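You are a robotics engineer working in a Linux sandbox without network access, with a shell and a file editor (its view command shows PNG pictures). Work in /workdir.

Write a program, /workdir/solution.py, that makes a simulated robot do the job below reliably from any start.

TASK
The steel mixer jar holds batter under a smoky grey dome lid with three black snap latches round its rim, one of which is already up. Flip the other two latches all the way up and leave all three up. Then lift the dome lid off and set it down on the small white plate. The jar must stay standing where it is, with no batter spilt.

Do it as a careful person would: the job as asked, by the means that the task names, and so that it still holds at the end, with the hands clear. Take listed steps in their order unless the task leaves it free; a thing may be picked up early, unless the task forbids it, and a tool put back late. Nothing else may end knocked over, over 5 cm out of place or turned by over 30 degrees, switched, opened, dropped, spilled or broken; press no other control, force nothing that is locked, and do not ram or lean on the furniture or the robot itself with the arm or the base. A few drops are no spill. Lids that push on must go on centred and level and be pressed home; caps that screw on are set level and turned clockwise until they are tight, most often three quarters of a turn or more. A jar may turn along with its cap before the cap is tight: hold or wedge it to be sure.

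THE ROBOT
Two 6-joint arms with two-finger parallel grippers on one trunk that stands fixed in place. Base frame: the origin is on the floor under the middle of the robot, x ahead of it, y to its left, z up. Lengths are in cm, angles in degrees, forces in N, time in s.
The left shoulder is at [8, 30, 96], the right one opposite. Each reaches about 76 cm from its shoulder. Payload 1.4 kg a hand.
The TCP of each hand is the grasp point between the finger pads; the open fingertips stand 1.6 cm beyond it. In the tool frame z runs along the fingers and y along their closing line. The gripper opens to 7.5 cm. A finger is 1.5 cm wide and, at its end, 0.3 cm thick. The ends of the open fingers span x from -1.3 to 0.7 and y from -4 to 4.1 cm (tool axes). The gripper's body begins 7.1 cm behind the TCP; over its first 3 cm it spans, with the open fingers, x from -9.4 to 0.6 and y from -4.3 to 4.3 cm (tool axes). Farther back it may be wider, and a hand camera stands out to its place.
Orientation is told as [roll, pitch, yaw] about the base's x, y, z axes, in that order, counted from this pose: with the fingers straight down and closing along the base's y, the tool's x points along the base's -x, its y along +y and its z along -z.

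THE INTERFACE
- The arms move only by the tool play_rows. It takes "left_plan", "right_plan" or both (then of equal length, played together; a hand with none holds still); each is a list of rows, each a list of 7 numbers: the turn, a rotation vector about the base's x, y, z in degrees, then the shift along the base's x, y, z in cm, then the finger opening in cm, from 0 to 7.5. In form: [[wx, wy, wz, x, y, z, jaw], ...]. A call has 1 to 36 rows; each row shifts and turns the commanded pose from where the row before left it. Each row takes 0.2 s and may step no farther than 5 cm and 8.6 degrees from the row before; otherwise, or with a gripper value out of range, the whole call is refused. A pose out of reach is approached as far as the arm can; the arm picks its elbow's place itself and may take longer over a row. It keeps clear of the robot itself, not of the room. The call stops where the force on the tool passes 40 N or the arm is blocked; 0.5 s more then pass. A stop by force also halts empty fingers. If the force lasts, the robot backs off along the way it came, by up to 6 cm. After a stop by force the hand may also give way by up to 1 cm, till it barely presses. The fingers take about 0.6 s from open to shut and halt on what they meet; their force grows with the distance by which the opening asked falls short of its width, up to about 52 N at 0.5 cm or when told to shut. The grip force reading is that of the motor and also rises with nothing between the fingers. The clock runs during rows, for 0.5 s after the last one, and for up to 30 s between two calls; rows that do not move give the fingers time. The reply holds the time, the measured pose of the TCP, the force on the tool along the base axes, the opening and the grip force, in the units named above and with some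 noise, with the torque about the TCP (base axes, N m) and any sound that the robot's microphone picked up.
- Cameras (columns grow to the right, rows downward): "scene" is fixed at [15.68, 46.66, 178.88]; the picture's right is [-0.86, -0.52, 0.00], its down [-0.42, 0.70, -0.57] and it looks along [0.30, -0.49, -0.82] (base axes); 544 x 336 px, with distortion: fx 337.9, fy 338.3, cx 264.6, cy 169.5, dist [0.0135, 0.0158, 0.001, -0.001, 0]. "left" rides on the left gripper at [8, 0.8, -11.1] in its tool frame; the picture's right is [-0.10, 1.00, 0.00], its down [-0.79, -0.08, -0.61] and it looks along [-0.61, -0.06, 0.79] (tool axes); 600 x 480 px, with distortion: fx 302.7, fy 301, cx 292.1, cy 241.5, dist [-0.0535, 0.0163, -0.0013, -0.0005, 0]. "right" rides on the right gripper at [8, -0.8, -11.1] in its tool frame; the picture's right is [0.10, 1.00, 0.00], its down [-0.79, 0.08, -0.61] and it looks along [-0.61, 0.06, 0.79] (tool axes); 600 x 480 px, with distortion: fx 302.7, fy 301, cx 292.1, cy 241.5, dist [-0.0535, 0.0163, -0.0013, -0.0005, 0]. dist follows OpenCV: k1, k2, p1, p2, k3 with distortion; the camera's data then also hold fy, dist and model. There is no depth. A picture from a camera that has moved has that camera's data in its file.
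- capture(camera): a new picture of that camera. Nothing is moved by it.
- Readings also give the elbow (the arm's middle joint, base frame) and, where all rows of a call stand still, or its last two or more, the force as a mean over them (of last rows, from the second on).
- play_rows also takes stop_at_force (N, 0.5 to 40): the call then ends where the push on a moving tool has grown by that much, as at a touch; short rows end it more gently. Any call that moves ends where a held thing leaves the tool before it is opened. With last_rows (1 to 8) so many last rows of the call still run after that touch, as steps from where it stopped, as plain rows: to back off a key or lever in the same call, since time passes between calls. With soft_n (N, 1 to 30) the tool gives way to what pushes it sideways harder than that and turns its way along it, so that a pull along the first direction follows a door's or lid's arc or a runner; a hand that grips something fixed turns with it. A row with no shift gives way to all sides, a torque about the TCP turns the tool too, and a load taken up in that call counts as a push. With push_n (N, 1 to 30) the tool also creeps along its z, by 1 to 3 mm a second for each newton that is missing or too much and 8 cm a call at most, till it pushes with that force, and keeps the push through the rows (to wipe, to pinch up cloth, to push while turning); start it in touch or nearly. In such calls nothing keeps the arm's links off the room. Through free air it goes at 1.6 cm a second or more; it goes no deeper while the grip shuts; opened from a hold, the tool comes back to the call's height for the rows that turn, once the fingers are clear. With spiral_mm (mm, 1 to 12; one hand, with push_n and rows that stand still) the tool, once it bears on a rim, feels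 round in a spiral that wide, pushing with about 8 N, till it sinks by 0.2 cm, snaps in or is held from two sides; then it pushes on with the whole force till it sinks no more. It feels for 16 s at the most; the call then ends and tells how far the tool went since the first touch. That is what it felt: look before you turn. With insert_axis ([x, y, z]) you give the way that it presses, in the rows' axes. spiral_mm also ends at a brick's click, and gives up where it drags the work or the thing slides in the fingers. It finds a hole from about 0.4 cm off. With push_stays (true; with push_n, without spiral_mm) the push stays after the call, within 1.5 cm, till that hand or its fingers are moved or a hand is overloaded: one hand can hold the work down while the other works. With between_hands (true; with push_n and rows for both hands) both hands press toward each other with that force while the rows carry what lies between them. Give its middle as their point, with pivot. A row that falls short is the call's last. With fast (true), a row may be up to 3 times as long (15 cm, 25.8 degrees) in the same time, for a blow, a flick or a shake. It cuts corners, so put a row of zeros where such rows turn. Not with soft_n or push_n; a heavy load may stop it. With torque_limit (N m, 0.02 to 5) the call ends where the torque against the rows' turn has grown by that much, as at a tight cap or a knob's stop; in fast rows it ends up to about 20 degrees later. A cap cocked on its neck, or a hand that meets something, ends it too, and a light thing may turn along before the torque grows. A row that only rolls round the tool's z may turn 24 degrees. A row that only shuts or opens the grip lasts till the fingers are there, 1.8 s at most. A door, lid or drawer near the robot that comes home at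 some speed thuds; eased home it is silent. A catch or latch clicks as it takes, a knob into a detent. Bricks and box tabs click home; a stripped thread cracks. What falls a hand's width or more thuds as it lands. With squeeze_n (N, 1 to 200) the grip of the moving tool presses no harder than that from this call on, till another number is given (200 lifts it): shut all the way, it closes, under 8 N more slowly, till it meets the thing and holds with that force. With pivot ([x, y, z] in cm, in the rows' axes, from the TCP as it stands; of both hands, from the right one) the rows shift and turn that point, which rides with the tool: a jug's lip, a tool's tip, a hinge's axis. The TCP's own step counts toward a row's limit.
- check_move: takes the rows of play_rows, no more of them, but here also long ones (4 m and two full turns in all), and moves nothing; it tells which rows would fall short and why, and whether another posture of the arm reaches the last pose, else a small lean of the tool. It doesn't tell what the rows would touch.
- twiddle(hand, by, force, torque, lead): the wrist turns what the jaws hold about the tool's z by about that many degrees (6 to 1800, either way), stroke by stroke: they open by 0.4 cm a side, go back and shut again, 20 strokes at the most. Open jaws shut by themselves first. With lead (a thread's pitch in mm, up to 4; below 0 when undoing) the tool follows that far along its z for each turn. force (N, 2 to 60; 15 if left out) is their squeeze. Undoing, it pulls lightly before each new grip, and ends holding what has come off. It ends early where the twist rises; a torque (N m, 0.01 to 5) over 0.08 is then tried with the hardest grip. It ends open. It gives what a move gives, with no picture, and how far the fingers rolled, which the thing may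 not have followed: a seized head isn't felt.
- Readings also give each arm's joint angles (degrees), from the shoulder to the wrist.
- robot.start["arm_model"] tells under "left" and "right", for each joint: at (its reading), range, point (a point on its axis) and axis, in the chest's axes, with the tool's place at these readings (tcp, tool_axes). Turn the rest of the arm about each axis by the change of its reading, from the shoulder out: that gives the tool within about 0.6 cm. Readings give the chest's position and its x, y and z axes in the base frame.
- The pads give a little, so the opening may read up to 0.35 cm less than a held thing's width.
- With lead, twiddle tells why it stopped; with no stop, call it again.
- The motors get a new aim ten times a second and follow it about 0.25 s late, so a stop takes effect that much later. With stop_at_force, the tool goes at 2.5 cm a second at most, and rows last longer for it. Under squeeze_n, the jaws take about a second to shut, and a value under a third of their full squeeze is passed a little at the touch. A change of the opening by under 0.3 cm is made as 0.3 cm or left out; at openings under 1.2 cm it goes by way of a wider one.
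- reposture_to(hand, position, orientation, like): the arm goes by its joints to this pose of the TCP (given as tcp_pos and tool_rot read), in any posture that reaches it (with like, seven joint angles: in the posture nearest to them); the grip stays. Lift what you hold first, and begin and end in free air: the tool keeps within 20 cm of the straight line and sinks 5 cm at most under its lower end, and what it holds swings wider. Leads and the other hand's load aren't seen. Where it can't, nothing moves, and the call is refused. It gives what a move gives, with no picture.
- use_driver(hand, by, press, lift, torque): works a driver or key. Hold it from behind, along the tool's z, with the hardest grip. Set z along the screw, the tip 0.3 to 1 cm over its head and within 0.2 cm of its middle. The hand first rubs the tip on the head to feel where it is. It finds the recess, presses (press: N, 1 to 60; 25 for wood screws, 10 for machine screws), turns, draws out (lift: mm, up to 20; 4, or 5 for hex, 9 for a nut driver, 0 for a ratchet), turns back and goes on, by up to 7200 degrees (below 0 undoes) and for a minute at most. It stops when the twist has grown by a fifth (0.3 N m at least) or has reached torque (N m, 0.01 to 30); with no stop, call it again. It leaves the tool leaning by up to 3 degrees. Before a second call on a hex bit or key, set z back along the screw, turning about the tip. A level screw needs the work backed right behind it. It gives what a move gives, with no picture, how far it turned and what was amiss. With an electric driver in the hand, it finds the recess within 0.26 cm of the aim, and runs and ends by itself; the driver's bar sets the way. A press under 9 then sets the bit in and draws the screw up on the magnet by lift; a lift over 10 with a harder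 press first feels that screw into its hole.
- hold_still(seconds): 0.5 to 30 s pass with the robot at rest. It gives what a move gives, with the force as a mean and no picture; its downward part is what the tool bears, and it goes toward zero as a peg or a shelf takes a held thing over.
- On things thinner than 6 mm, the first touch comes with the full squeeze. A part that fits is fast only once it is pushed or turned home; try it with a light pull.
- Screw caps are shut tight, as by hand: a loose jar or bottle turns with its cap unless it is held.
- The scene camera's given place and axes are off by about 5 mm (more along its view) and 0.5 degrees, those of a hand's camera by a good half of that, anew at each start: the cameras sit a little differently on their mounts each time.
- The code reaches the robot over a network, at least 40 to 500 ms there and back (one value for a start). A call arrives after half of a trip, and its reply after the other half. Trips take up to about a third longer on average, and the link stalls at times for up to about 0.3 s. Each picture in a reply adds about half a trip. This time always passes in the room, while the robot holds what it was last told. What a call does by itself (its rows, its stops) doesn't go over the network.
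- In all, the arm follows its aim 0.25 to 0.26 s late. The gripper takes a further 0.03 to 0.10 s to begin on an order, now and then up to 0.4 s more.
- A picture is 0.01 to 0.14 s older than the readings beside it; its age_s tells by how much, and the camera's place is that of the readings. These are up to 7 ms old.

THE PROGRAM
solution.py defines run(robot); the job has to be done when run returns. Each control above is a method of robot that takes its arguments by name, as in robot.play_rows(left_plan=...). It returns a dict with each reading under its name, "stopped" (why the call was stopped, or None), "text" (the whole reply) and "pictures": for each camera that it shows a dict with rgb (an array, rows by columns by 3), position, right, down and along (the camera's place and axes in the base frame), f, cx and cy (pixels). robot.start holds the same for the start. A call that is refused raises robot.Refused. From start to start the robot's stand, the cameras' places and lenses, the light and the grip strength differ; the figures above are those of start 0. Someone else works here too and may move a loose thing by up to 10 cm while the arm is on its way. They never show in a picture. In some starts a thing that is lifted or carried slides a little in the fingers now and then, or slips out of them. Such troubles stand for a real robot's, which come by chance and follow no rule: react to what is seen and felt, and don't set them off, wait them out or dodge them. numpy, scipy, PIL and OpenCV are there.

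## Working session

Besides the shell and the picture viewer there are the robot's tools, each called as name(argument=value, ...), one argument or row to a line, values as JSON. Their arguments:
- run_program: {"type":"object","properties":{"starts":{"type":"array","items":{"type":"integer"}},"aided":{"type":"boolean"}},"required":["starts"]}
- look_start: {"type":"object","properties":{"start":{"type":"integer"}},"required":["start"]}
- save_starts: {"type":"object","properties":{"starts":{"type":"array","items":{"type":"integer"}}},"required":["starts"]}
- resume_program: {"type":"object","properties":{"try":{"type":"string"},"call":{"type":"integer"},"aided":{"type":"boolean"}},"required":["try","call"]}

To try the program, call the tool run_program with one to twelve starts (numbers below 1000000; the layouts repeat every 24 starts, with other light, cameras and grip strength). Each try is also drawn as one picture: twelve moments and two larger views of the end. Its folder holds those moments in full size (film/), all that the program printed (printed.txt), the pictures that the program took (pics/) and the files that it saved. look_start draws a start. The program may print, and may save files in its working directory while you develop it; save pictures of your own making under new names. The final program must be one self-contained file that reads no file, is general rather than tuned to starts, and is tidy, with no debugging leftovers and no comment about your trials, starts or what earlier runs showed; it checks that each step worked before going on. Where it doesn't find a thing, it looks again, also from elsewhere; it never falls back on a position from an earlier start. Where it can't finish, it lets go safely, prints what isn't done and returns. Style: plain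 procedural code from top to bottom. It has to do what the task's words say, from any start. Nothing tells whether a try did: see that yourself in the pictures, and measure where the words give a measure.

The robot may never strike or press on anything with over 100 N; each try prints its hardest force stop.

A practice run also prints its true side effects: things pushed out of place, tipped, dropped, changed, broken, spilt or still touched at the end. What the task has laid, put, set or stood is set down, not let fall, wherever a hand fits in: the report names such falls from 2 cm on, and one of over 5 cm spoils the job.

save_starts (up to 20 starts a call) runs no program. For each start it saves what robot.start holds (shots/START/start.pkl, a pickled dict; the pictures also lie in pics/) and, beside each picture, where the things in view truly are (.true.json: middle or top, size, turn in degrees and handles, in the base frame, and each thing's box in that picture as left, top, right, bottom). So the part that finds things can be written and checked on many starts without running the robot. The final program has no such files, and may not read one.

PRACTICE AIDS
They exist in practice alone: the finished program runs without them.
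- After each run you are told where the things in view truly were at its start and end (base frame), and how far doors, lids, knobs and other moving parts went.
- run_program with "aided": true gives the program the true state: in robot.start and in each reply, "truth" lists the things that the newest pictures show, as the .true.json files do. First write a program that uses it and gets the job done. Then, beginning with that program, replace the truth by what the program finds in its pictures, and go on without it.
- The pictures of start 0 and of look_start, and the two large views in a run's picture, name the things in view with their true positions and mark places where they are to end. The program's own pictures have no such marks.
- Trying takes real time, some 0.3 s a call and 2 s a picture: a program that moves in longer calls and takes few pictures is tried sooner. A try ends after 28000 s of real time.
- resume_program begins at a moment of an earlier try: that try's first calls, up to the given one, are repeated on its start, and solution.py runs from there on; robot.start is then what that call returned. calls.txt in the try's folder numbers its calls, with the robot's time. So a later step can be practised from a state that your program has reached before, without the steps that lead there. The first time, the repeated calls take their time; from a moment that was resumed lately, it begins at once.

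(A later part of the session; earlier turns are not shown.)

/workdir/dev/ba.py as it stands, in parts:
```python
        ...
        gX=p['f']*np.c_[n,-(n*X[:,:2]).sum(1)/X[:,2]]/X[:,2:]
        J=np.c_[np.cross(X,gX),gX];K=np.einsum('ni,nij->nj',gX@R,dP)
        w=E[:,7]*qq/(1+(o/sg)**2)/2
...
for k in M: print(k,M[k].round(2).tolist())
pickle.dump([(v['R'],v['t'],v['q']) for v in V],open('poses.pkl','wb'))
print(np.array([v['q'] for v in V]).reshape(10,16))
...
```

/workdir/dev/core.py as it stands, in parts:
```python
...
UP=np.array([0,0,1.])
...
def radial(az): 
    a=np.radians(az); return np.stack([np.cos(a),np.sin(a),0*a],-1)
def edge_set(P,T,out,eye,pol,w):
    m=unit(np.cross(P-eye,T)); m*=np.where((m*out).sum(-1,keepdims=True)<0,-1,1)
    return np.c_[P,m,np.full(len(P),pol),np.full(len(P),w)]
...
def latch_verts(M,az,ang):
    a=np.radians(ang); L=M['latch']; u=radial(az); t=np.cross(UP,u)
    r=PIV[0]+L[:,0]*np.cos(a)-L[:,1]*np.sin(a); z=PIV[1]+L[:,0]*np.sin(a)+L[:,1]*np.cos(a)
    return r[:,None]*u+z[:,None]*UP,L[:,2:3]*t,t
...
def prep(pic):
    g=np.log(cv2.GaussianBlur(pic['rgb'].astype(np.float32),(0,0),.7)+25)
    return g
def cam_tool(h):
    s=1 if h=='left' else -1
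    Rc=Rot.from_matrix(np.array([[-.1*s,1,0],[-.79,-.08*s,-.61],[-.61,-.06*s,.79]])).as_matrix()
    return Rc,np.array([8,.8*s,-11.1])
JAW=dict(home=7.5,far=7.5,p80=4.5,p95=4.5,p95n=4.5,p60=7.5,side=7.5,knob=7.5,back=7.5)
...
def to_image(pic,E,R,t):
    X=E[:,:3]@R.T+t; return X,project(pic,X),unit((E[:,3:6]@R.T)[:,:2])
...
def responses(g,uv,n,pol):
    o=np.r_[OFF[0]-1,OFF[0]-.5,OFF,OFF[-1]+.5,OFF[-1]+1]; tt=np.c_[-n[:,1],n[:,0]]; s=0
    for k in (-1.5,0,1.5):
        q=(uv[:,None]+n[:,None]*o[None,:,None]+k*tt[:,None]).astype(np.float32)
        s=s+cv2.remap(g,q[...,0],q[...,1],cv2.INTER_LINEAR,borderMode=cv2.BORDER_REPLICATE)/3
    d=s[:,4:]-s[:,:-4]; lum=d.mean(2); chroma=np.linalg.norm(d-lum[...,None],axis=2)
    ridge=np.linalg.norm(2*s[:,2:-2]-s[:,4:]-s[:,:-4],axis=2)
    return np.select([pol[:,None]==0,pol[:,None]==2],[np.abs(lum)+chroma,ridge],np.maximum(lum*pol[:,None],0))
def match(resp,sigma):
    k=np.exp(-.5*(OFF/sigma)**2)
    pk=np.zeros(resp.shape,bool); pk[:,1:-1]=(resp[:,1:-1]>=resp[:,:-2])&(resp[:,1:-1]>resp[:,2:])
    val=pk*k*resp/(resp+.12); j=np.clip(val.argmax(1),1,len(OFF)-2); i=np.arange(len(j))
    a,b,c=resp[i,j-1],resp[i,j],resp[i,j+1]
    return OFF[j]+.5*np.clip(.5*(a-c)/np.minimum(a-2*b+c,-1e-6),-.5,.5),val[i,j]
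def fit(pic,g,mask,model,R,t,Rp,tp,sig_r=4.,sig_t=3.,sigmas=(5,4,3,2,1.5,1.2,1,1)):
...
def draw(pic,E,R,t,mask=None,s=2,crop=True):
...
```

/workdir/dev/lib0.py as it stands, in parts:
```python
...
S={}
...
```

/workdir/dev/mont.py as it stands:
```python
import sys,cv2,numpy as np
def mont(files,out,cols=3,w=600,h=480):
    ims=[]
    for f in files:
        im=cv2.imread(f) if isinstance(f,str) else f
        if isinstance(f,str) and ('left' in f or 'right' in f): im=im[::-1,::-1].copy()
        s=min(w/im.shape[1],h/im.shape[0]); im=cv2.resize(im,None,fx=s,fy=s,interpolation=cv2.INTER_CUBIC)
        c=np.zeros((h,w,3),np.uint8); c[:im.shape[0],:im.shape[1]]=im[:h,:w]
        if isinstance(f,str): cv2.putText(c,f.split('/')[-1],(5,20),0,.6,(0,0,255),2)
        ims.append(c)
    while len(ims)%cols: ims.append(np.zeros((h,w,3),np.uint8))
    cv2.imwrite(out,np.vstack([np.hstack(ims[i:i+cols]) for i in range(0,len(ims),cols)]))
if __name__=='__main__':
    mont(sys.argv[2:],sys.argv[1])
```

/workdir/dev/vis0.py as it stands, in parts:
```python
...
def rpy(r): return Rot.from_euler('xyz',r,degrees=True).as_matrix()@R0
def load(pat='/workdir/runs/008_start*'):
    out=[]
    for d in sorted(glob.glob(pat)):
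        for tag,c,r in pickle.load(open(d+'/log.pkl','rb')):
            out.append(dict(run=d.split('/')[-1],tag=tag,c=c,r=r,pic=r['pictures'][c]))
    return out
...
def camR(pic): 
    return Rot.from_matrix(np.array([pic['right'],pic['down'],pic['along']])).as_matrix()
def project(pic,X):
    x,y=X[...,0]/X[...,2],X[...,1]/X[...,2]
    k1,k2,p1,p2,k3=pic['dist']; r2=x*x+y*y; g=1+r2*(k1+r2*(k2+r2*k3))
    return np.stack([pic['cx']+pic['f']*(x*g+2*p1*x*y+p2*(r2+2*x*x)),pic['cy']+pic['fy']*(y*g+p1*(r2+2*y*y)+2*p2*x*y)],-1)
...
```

View /workdir/pics/a.png

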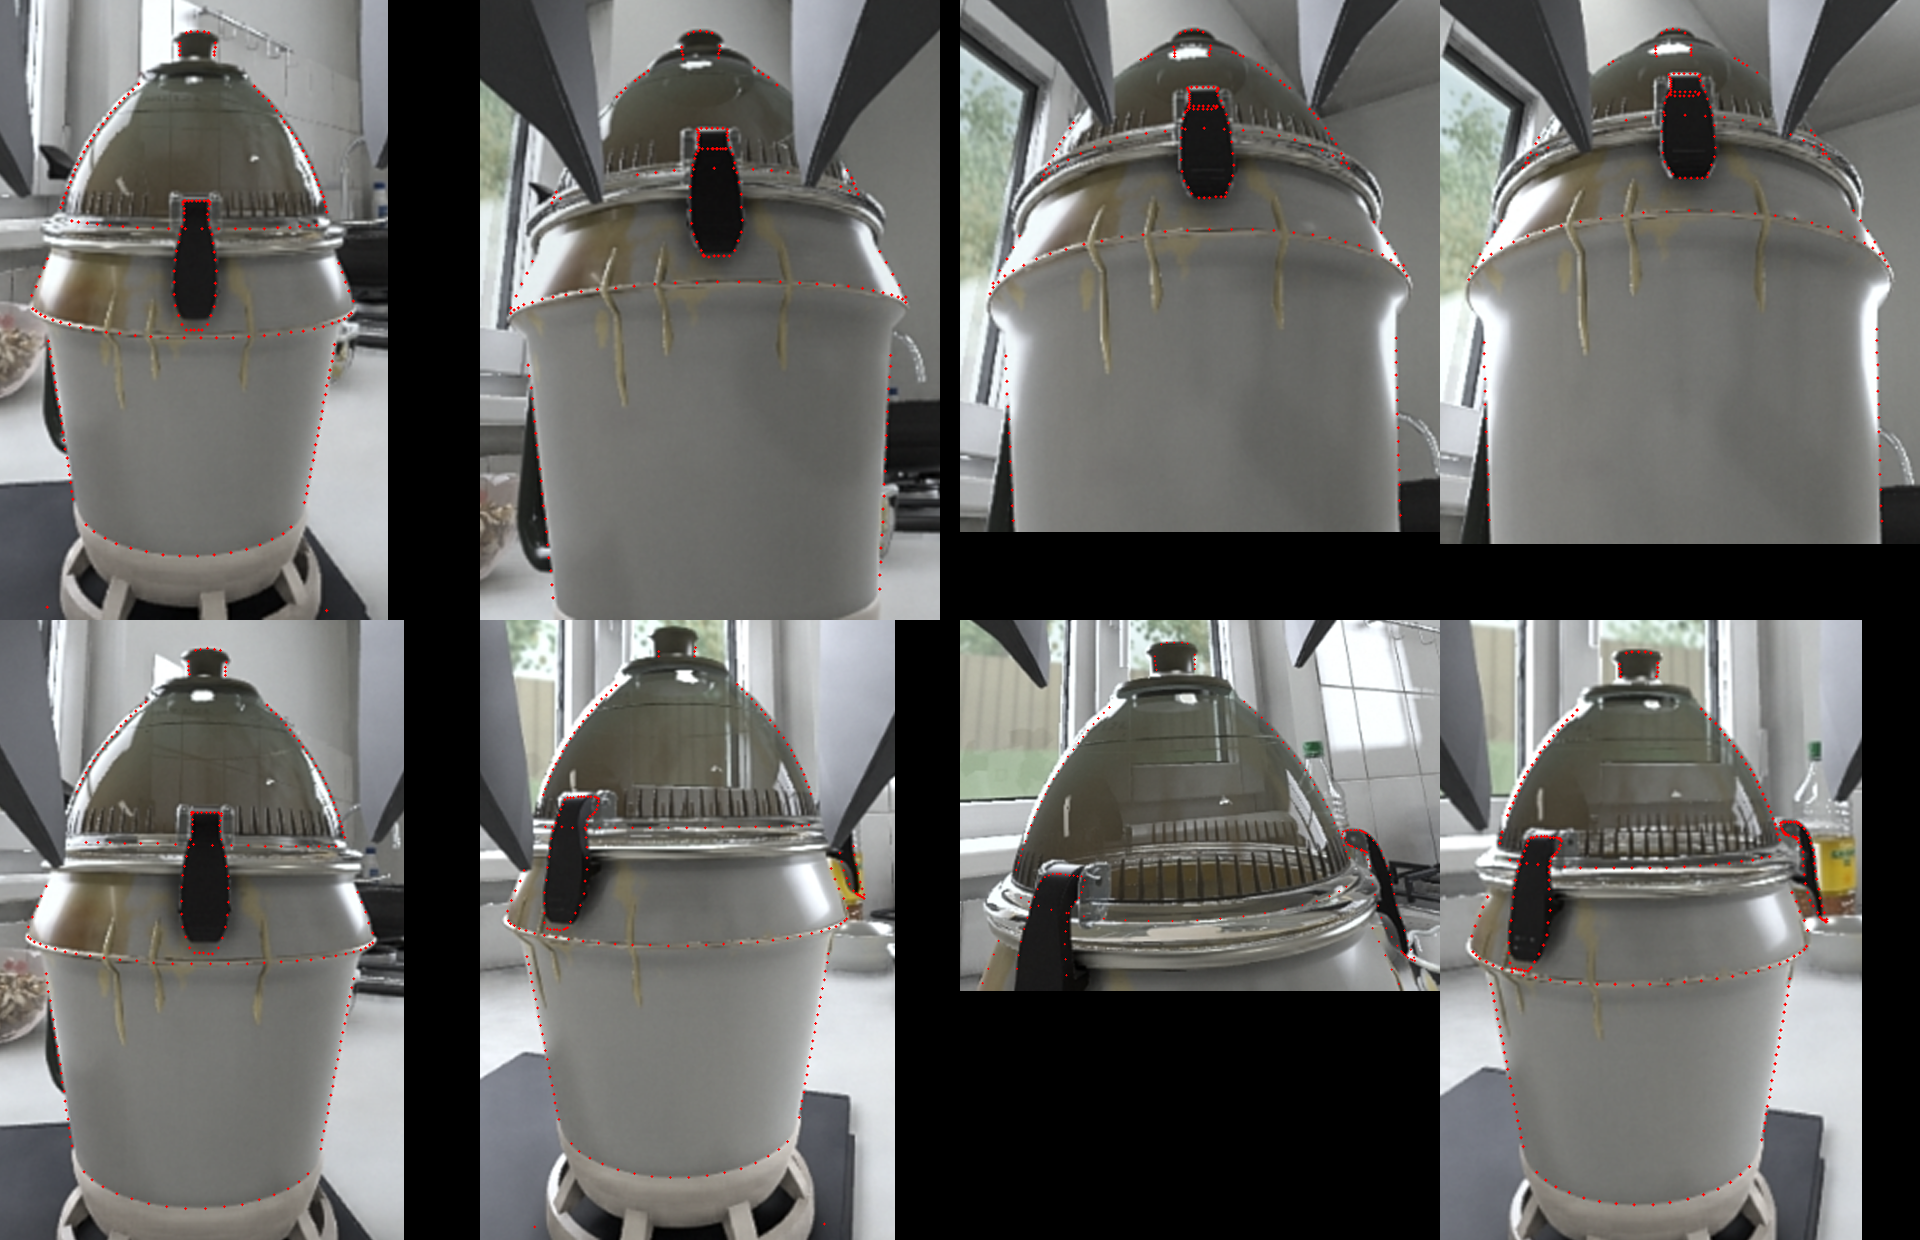

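```bash
cd /workdir/dev; cat > v2.py <<'E'
from core import *
from mont import mont
V=[v for v in load() if v['c']!='scene' and v['tag']!='home']
P=pickle.load(open('poses.pkl','rb'));M=pickle.load(open('M.pkl','rb'))
def avg(sel,f):
    a=[]
    for v,(R,t,q) in zip(V,P):
        if q>.4 and sel(v):
            uv=project(v['pic'],f(v,-R.T@t)@R.T+t).astype(np.float32)
            im=cv2.remap(v['pic']['rgb'][:,:,::-1].copy(),uv[...,0],uv[...,1],cv2.INTER_CUBIC).astype(np.float32)
            a.append(im)
    return np.median(a,0).astype(np.uint8)
def grid(im,r0,z1,s):
    H,W=im.shape[:2]
    for z in range(int(z1-H/s)+1,int(z1)+1):
        y=int((z1-z)*s); cv2.putText(im,str(z),(0,y+4),0,.45,(0,0,255),1)
        for r in range(int(np.ceil(r0)),int(r0+W/s)+1): cv2.circle(im,(int((r-r0)*s),y),2,(0,0,255),-1)
    for r in range(int(np.ceil(r0)),int(r0+W/s)+1): cv2.putText(im,str(r),(int((r-r0)*s)-5,12),0,.45,(0,0,255),1)
    return im
s=100
rr,zz=np.meshgrid(np.arange(5.5,10,1/s),np.arange(20.5,13,-1/s))
ims=[]
for h,k in (('left',2),('right',1)):
    for tags in (('back',),('knob',)):
        im=avg(lambda v:v['c']==h and v['tag'] in tags,lambda v,eye:rr[...,None]*radial(AZ[k])+zz[...,None]*UP)
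        C,W,t=latch_verts(M,0,0)
        cv2.polylines(im,[np.c_[(C[:,0]-5.5)*s,(20.5-C[:,2])*s].astype(np.int32)],True,(0,255,0),1)
        ims.append(grid(im,5.5,20.5,s))
top=np.hstack(ims)
s=30
rr,zz=np.meshgrid(np.arange(0,10,1/s),np.arange(29,-1,-1/s))
ims=[]
for h in ('left','right'):
  for sg in (1,-1):
    def f(v,eye):
        a=np.arctan2(eye[1],eye[0])+sg*np.arccos(rr/np.hypot(*eye[:2]))
        return radial(np.degrees(a))*rr[...,None]+zz[...,None]*UP
    ims.append(grid(avg(lambda v:v['c']==h and v['tag'] in ('far','back'),f),0,29,s))
bot=np.hstack(ims); bot=np.pad(bot,((0,0),(0,top.shape[1]-bot.shape[1]),(0,0)))
cv2.imwrite('/workdir/pics/a.png',np.vstack([top,bot]))
E
python v2.py
```

```text
(no output)
```

View /workdir/pics/a.png

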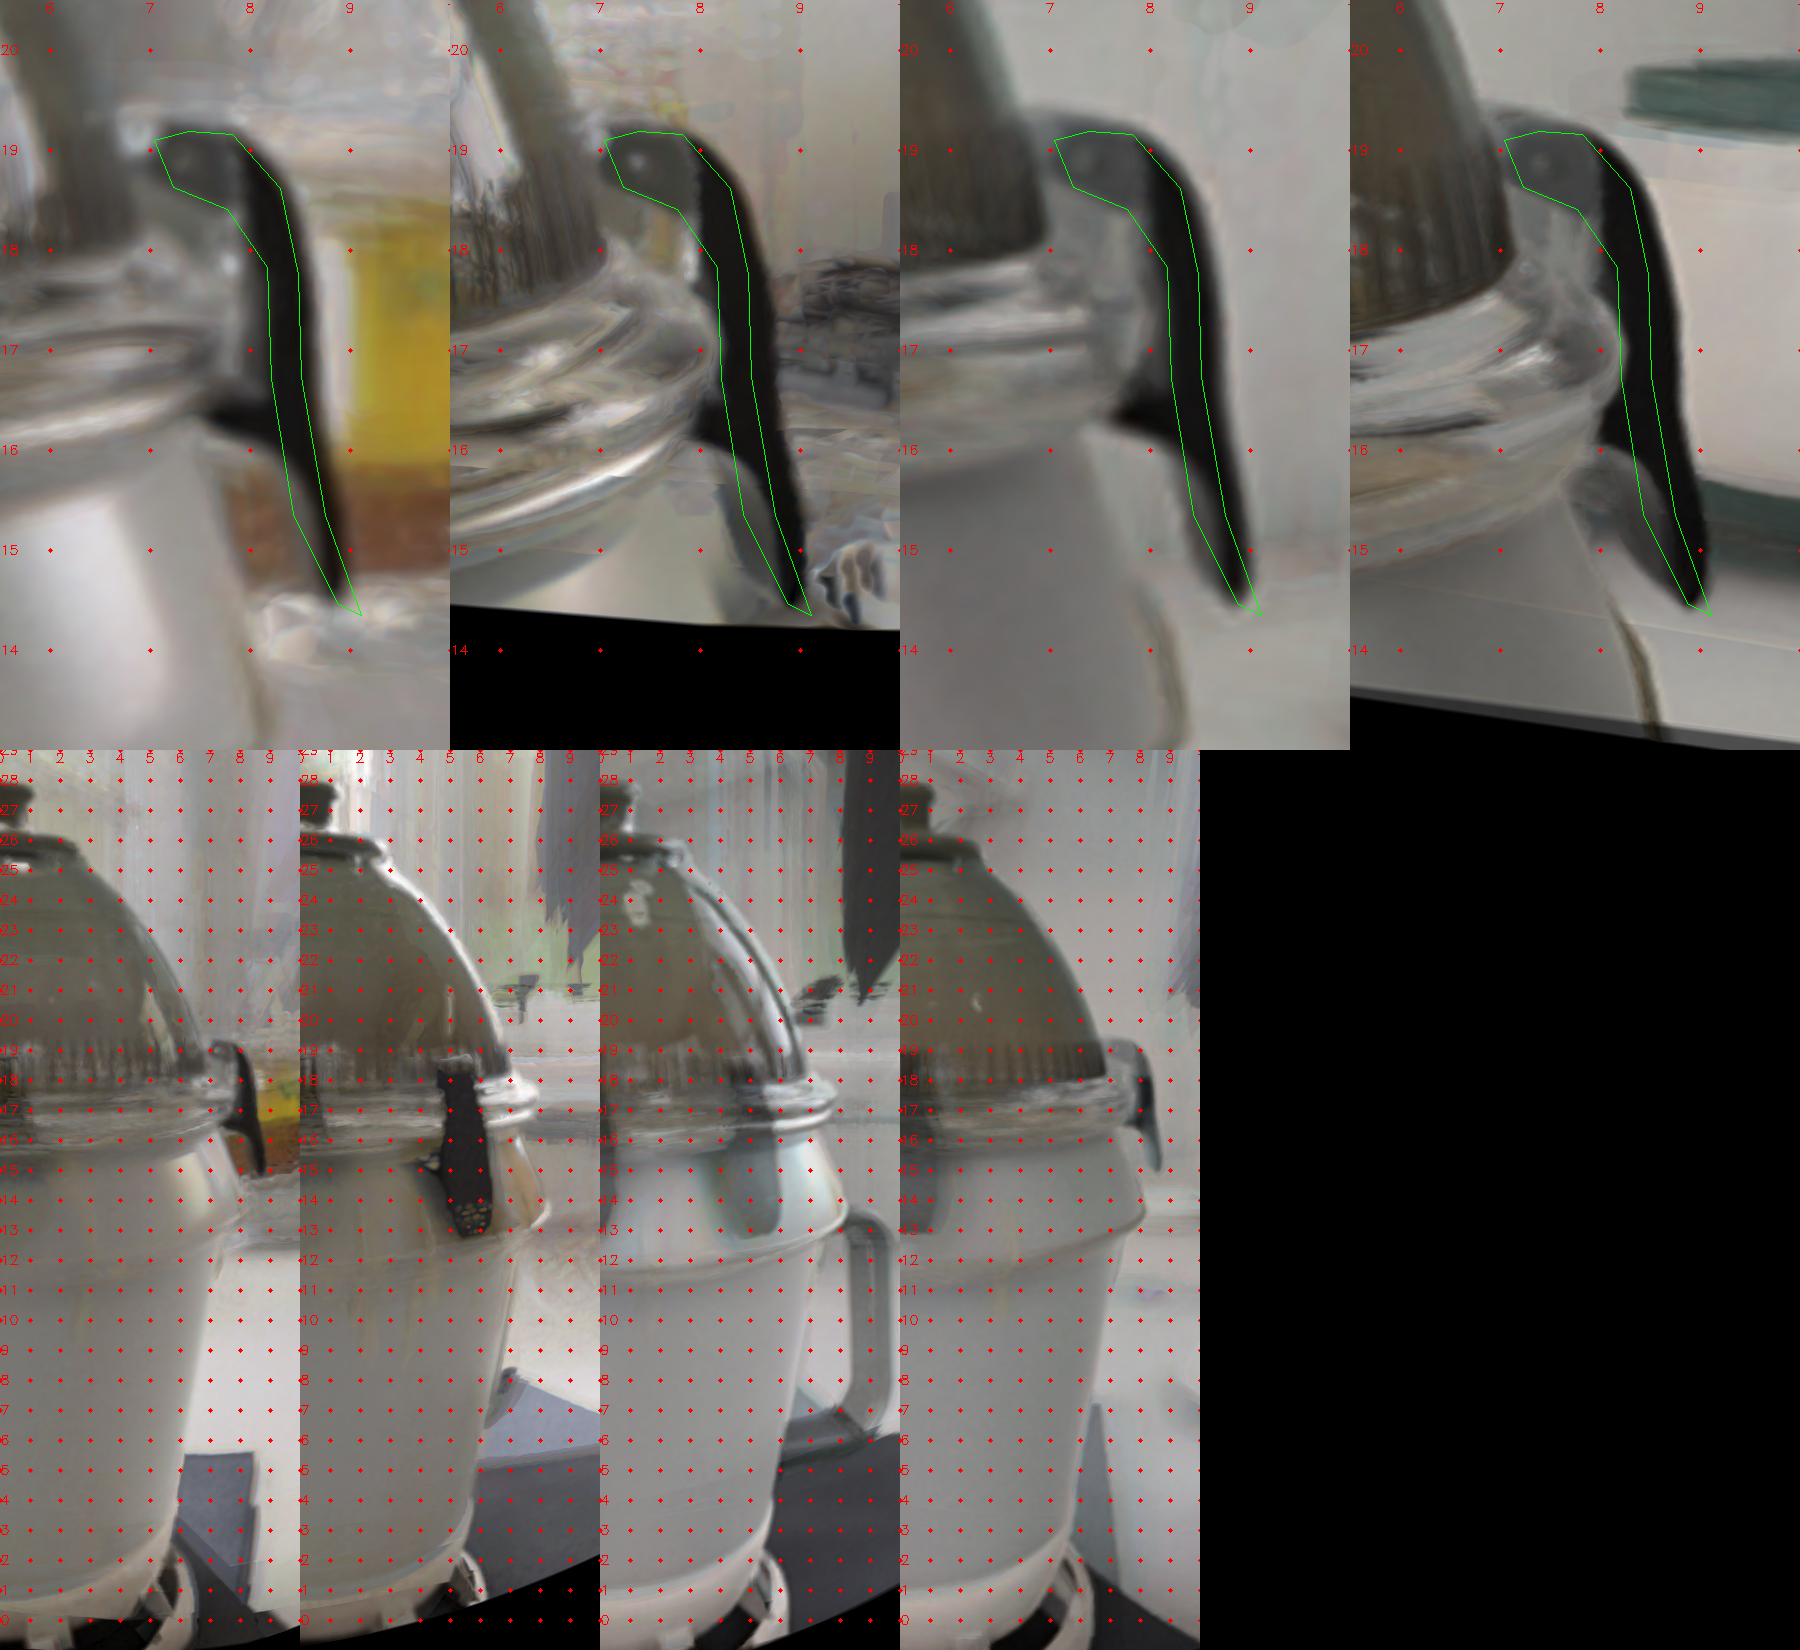

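```bash
cd /workdir/dev; cat > v3.py <<'E'
from core import *
from mont import mont
out={}
for h in ('left','right'):
    L=[];ims=[];ims2=[]
    for s in range(40):
        D=pickle.load(open(f'/workdir/shots/{s}/start.pkl','rb'));p=D['pictures'][h];Rt=rpy(D[h+'_tool_rot'])
        Rc=camR(p)@Rt;c=Rt.T@(p['position']-np.array(D[h+'_tcp_pos']));Rn,cn=cam_tool(h)
        L.append(np.r_[c,np.degrees(Rot.from_matrix(Rc@Rn.T).as_rotvec()),p['f'],p['cx'],p['cy'],D[h+'_grip_width']])
        s_=40;xx,zz=np.meshgrid(np.arange(-7,2,1/s_),np.arange(-6,3,1/s_))
        for sg,I in ((1,ims),(-1,ims2)):
            P=np.stack([xx,0*xx+sg*3.75,zz],-1);uv=project(p,(P-c)@Rc.T).astype(np.float32)
            I.append(cv2.remap(p['rgb'][:,:,::-1].copy(),uv[...,0],uv[...,1],cv2.INTER_CUBIC))
    L=np.array(L);print(L.mean(0),L.std(0),sep='\n')
    out[h]=[np.median(ims,0).astype(np.uint8),np.median(ims2,0).astype(np.uint8),ims[1],ims[2]]
ims=out['left']+out['right']
for im in ims:
    for x in range(-7,2):
        for z in range(-6,3): cv2.circle(im,((x+7)*40,(z+6)*40),1+2*(x==0 and z==0),(0,0,255),-1)
mont(ims,'/workdir/pics/a.png',4,480,480)
E
python v3.py
```

```text
[  8.02   0.79 -11.2    0.07  -0.03   0.11 302.7  292.1  241.5    7.5 ]
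[0.08 0.09 0.02 0.06 0.06 0.06 0.   0.   0.   0.01]
[  8.    -0.79 -11.14   0.07   0.04  -0.12 302.7  292.1  241.5    7.5 ]
[0.04 0.05 0.02 0.06 0.05 0.05 0.   0.   0.   0.01]
```

View /workdir/pics/a.png

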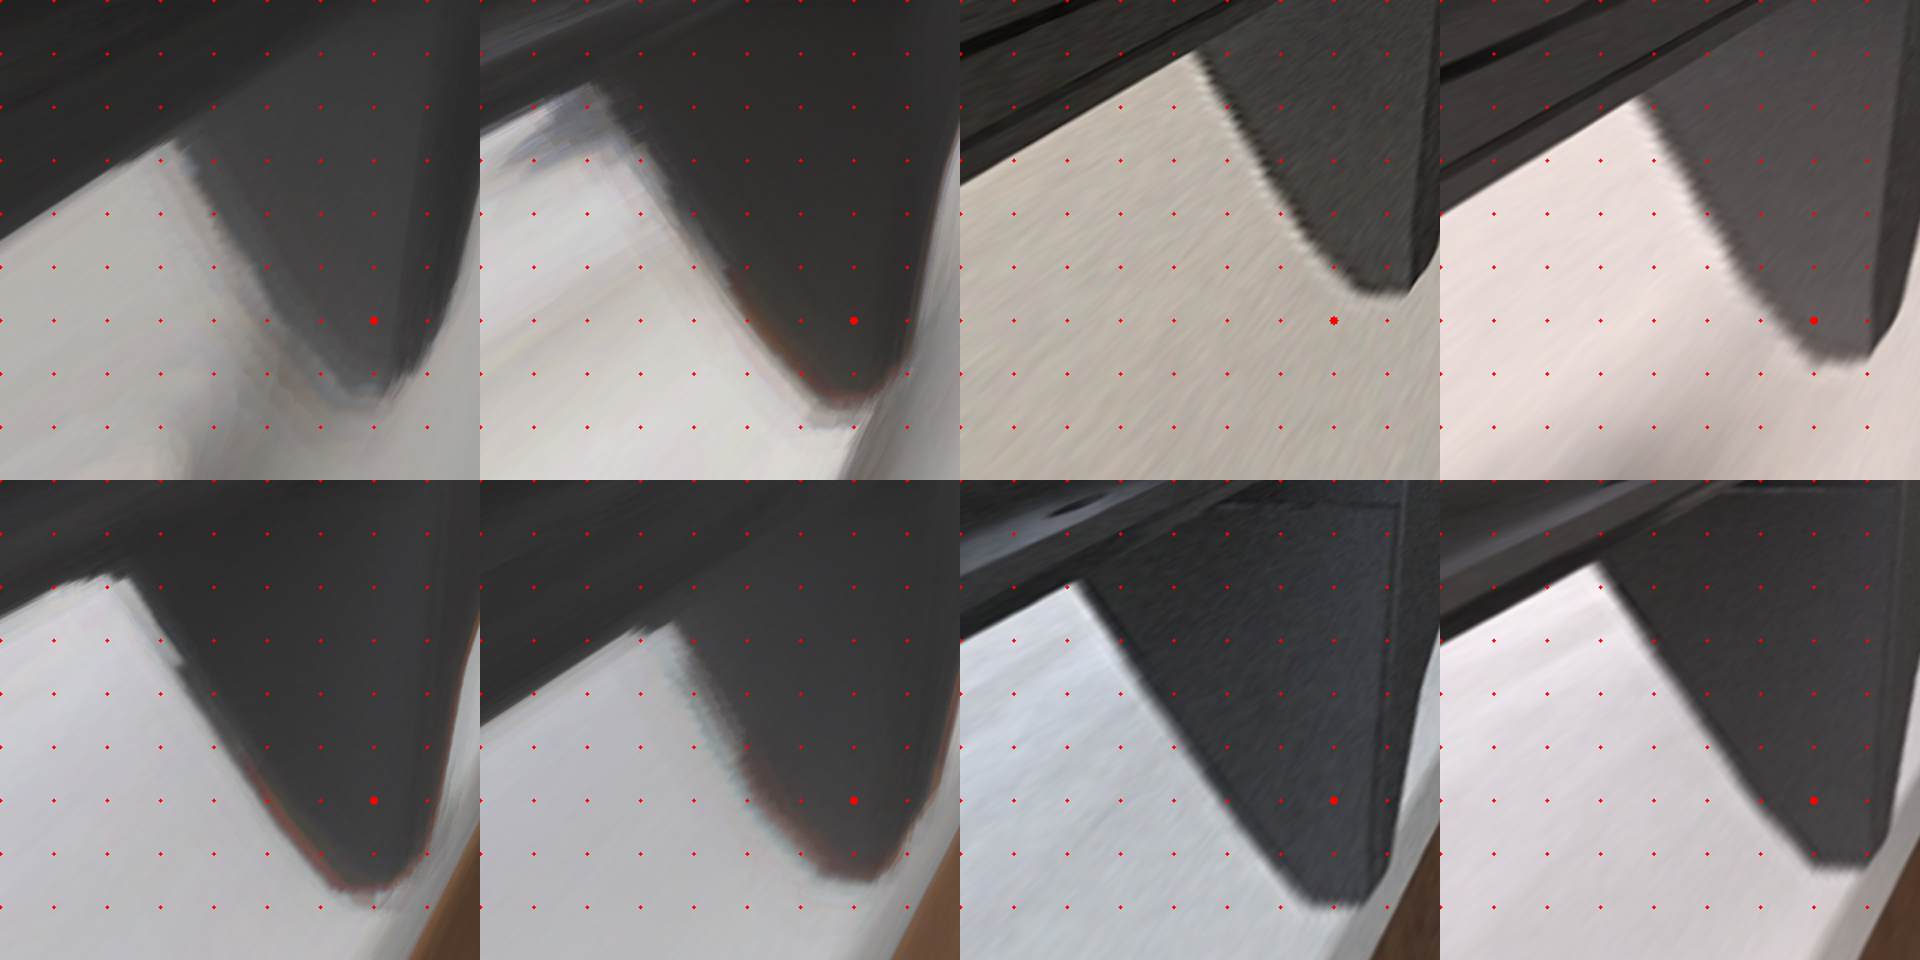

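```bash
cd /workdir/dev; cat > fing.py <<'E'
from core import *
import os
F=dict(back=np.array([[.35,0,1.55],[-.45,0,1.55],[-1.2,0,.75],[-2.5,0,-1.],[-4,0,-3.]]),
       outer=np.array([[.35,.25,1.55],[.45,.7,0],[.5,1.,-1.3],[.6,1.7,-2.8],[.7,2.5,-4.3]]),
       inner=np.array([[.35,0,1.3],[.7,0,-4.]]))
if os.path.exists('F.pkl'): F=pickle.load(open('F.pkl','rb'))
def finger_edges(F,jaw,eye):
    out=[]
    for s in (1,-1):
        for key,side,pol,w in (('back',[-1,0,1],1,1),('outer',[0,s,0],1,1),('inner',[-1,0,0],1,.5)):
            L=(F[key]+[0,jaw/2,0])*[1,s,1]
            for f in (.1,.3,.5,.7,.9):
                d=np.diff(L,axis=0); out.append(edge_set(L[:-1]+d*f,d,np.array(side)+0*d,eye,pol,w))
    return np.vstack(out)
if __name__=='__main__':
    import copy
    from mont import mont
    V=[v for v in load() if v['c']!='scene']
    G={}
    for v in V: G.setdefault((int(v['run'].split('start')[1]),v['c']),[]).append((v['pic'],JAW[v['tag']]))
    for s in range(40):
        D=pickle.load(open(f'/workdir/shots/{s}/start.pkl','rb'))
        for h in ('left','right'): G.setdefault((s,h),[]).append((D['pictures'][h],7.5))
    del V
    par=[(k,(i,j)) for k in F for i in range(len(F[k])) for j in range(3) if not(j==1 and k!='outer')]
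    F0=copy.deepcopy(F);zero=np.zeros((480,600),np.uint8);S={}
    for it,sg in enumerate([4,3,2,1.5,1.2,1,1]):
        H=np.zeros((len(par),)*2);b=np.zeros(len(par));Fs=[]
        for k,i in par:
            F2=copy.deepcopy(F);F2[k][i]+=.01;Fs.append(F2)
        dP=np.stack([(finger_edges(F2,7.5,np.zeros(3))-finger_edges(F,7.5,np.zeros(3)))[:,:3]/.01 for F2 in Fs],2)
        for key,L in G.items():
            Rp,c=cam_tool(key[1]);c=c*[1,1,0]+[0,0,-11.15];tp=-Rp@c
            if it in (0,2):
                p=L[0][0];g=prep(p);model=lambda e:finger_edges(F,7.5,e)
                S[key]=max([fit(p,g,zero,model,Rp,tp+[a,bb,0],Rp,tp,.35,.35) for a in (-.3,.3) for bb in (-.3,.3)],key=lambda c:c[2])
            R,t,q=S[key];Js=[]
            for p,jaw in L:
                E=finger_edges(F,jaw,-R.T@t);X,uv,n=to_image(p,E,R,t);o,qq=match(responses(prep(p),uv,n,E[:,6]),sg)
                gX=p['f']*np.c_[n,-(n*X[:,:2]).sum(1)/X[:,2]]/X[:,2:]
                Js.append(np.c_[np.cross(X,gX),gX,np.einsum('ni,nij->nj',gX@R,dP),o,E[:,7]*qq/(1+(o/sg)**2)/len(L)**.5])
            Js=np.vstack(Js);J,K,o,w=Js[:,:6],Js[:,6:-2],Js[:,-2],Js[:,-1]
            Dr=R@Rp.T; pr=np.r_[Rot.from_matrix(Dr).as_rotvec(),t-Dr@tp]; Wp=np.diag([np.radians(.3)**-2]*3+[.25**-2]*3)
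            A=np.linalg.inv(J.T@(J*w[:,None])+Wp);B=K.T@(J*w[:,None]);d=A@(J.T@(w*o)-Wp@pr)
            H+=K.T@(K*w[:,None])-B@A@B.T;b+=K.T@(w*o)-B@d
            D=Rot.from_rotvec(d[:3]).as_matrix();S[key]=(D@R,D@t+d[3:],w.mean()*len(L)**.5)
        W=np.full(len(par),.05**-2);d=np.linalg.solve(H+np.diag(W),b-W*np.array([F[k][i]-F0[k][i] for k,i in par]))
        for (k,i),x in zip(par,d): F[k][i]+=x
        print(it,np.mean([s[2] for s in S.values()]),np.abs(d).max(),flush=True)
    pickle.dump(F,open('F.pkl','wb'));pickle.dump(S,open('S.pkl','wb'))
    for k in F: print(k,F[k].round(2).tolist())
    for h in ('left','right'):
        Rp,c=cam_tool(h);a=np.array([np.r_[R@(-R.T@t-c),np.degrees(Rot.from_matrix(R@Rp.T).as_rotvec()),q] for k,(R,t,q) in S.items() if k[1]==h]);print(a.mean(0),a.std(0),a.min(0),a.max(0),sep='\n')
    ims=[]
    for key in list(G)[:3]:
        for p,jaw in G[key][1:3]:
            R,t,q=S[key];ims.append(draw(p,finger_edges(F,jaw,-R.T@t),R,t))
    mont(ims,'/workdir/pics/a.png',2,900,480)
E
time python fing.py
```

```text
0 0.5491526859291868 0.23748493014948305
1 0.48555245662503477 0.3149464014259471
2 0.6727846079668682 0.10387600073260628
3 0.6106660471936948 0.048299788450174456
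4 0.652681378742936 0.009973058857308561
5 0.6420359381916246 0.006286708714159604
6 0.6434588646717703 0.0020264479045492374
back [[0.35, 0.0, 1.55], [-0.5, 0.0, 1.56], [-1.3, 0.0, 0.77], [-2.53, 0.0, -0.96], [-3.87, 0.0, -3.08]]
outer [[0.53, 0.24, 1.55], [0.54, 0.52, -0.04], [0.56, 0.72, -1.22], [0.56, 1.43, -2.92], [0.54, 2.11, -4.47]]
inner [[0.5, 0.0, 1.31], [0.9, 0.0, -3.98]]
[-0.    0.06  0.12  0.01  0.03  0.05  0.65]
[0.17 0.16 0.27 0.1  0.08 0.15 0.1 ]
[-0.39 -0.26 -0.58 -0.24 -0.14 -0.34  0.48]
[0.37 0.42 0.68 0.24 0.2  0.36 0.76]
[ 0.03  0.12  0.08  0.05 -0.08 -0.13  0.64]
[0.17 0.18 0.28 0.1  0.08 0.12 0.11]
[-0.28 -0.22 -0.48 -0.17 -0.32 -0.37  0.31]
[0.58 0.41 0.7  0.3  0.08 0.09 0.75]
real	0m27.960s
user	0m27.771s
sys	0m0.291s
```

View /workdir/pics/a.png

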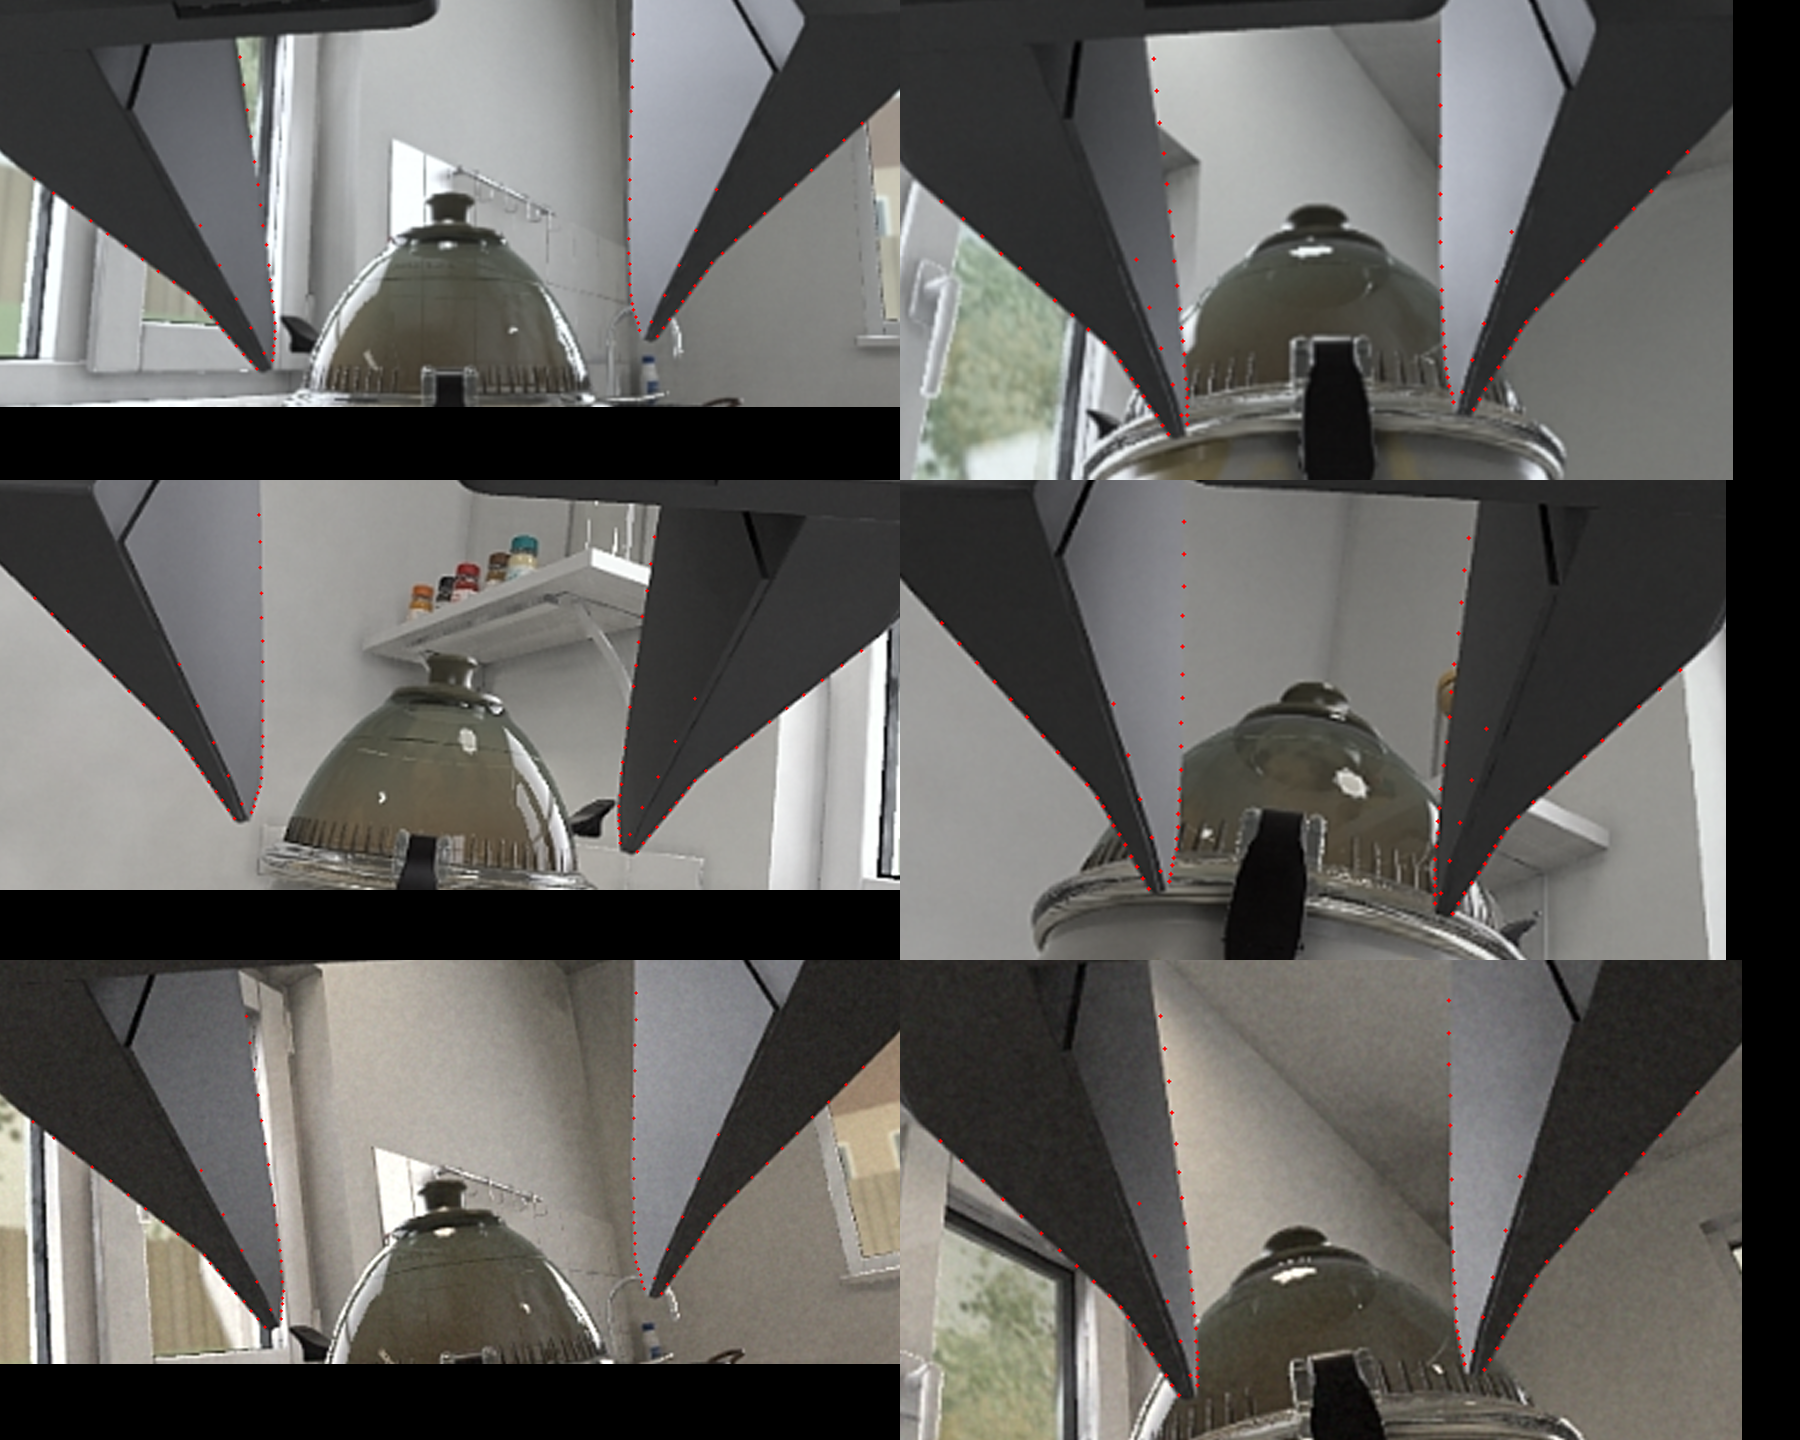

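```bash
cd /workdir/dev; sed -i "s/,('inner',\[-1,0,0\],1,.5)//; s/    for v in V: G.setdefault/    F.pop('inner',0)\n    for v in [v for v in V if JAW[v['tag']]==7.5]: G.setdefault/; s/G\[key\]\[1:3\]/G[key][1:3]/" fing.py; python fing.py | tail -11; python fing.py | tail -11; python - <<'E'
import json
j=json.load(open('/workdir/shots/2/pics/000_scene.true.json'))
for x in j['things']:
    if any(k in x['name'] for k in ('lid','jar','plate','batter')): print(x)
E
```

```text
6 0.7223368774015938 0.0006596128514587043
back [[0.35, 0.0, 1.54], [-0.5, 0.0, 1.54], [-1.32, 0.0, 0.72], [-2.52, 0.0, -0.95], [-3.84, 0.0, -3.1]]
outer [[0.58, 0.21, 1.54], [0.59, 0.48, -0.04], [0.61, 0.68, -1.25], [0.66, 1.34, -2.95], [0.63, 2.02, -4.51]]
[-0.01  0.06  0.1   0.    0.01  0.01  0.72]
[0.17 0.16 0.27 0.1  0.07 0.15 0.09]
[-0.39 -0.26 -0.6  -0.23 -0.12 -0.34  0.56]
[0.36 0.41 0.66 0.23 0.17 0.31 0.84]
[ 0.03  0.12  0.07  0.04 -0.08 -0.09  0.72]
[0.17 0.17 0.28 0.1  0.08 0.12 0.11]
[-0.26 -0.22 -0.49 -0.19 -0.23 -0.34  0.35]
[0.58 0.4  0.68 0.3  0.06 0.15 0.83]
6 0.7251428915725008 0.0006066578976575016
back [[0.35, 0.0, 1.54], [-0.49, 0.0, 1.53], [-1.34, 0.0, 0.68], [-2.49, 0.0, -0.95], [-3.83, 0.0, -3.11]]
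outer [[0.62, 0.19, 1.54], [0.63, 0.47, -0.04], [0.65, 0.66, -1.28], [0.73, 1.28, -2.97], [0.71, 1.95, -4.54]]
[-0.01  0.05  0.08 -0.   -0.   -0.02  0.73]
[0.17 0.16 0.27 0.1  0.08 0.15 0.09]
[-0.4  -0.26 -0.62 -0.24 -0.14 -0.36  0.56]
[0.35 0.4  0.64 0.23 0.16 0.28 0.84]
[ 0.03  0.11  0.05  0.04 -0.07 -0.06  0.72]
[0.16 0.17 0.28 0.11 0.08 0.11 0.11]
[-0.25 -0.23 -0.5  -0.19 -0.22 -0.31  0.35]
[0.58 0.39 0.67 0.31 0.08 0.18 0.83]
{'name': 'back lid clamp', 'centre': [51.7, -5.9, 107.8], 'handles': [[51.4, -6.4, 106.0]], 'moves': 'turns', 'axis': [-0.85, 0.53, 0.0], 'pivot': [52.1, -5.2, 109.7], 'now': -0.0, 'shut_open': [0.0, 115.0], 'box': [223, 124, 234, 138]}
{'name': 'right lid clamp', 'centre': [51.8, 8.0, 107.8], 'handles': [[51.6, 8.5, 106.0]], 'moves': 'turns', 'axis': [0.86, 0.51, 0.0], 'pivot': [52.3, 7.3, 109.7], 'now': -0.0, 'shut_open': [0.0, 115.0], 'box': [199, 162, 207, 180]}
{'name': 'mixer jar', 'centre': [57.4, 0.7, 99.4], 'size': [19.2, 16.0, 17.2], 'yaw': -13.0, 'tilt': 0, 'foot_top_z': [90.8, 108.0], 'handles': [[66.3, -1.4, 100.0]], 'box': [170, 128, 235, 203]}
{'name': 'side plate', 'centre': [44.0, 27.0, 91.0], 'size': [18.0, 17.7, 2.0], 'yaw': -90.0, 'tilt': 0, 'foot_top_z': [90.0, 92.0], 'box': [164, 256, 220, 321]}
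{'name': 'dome lid', 'centre': [56.0, 1.0, 111.7], 'size': [15.6, 15.7, 9.0], 'yaw': -13.0, 'tilt': 0, 'foot_top_z': [107.2, 116.2], 'box': [169, 114, 233, 170]}
{'name': 'lid stopper', 'centre': [56.3, 0.9, 117.1], 'size': [6.0, 5.5, 2.9], 'yaw': -13.0, 'tilt': 0, 'foot_top_z': [115.7, 118.6], 'box': [182, 111, 208, 130]}
```

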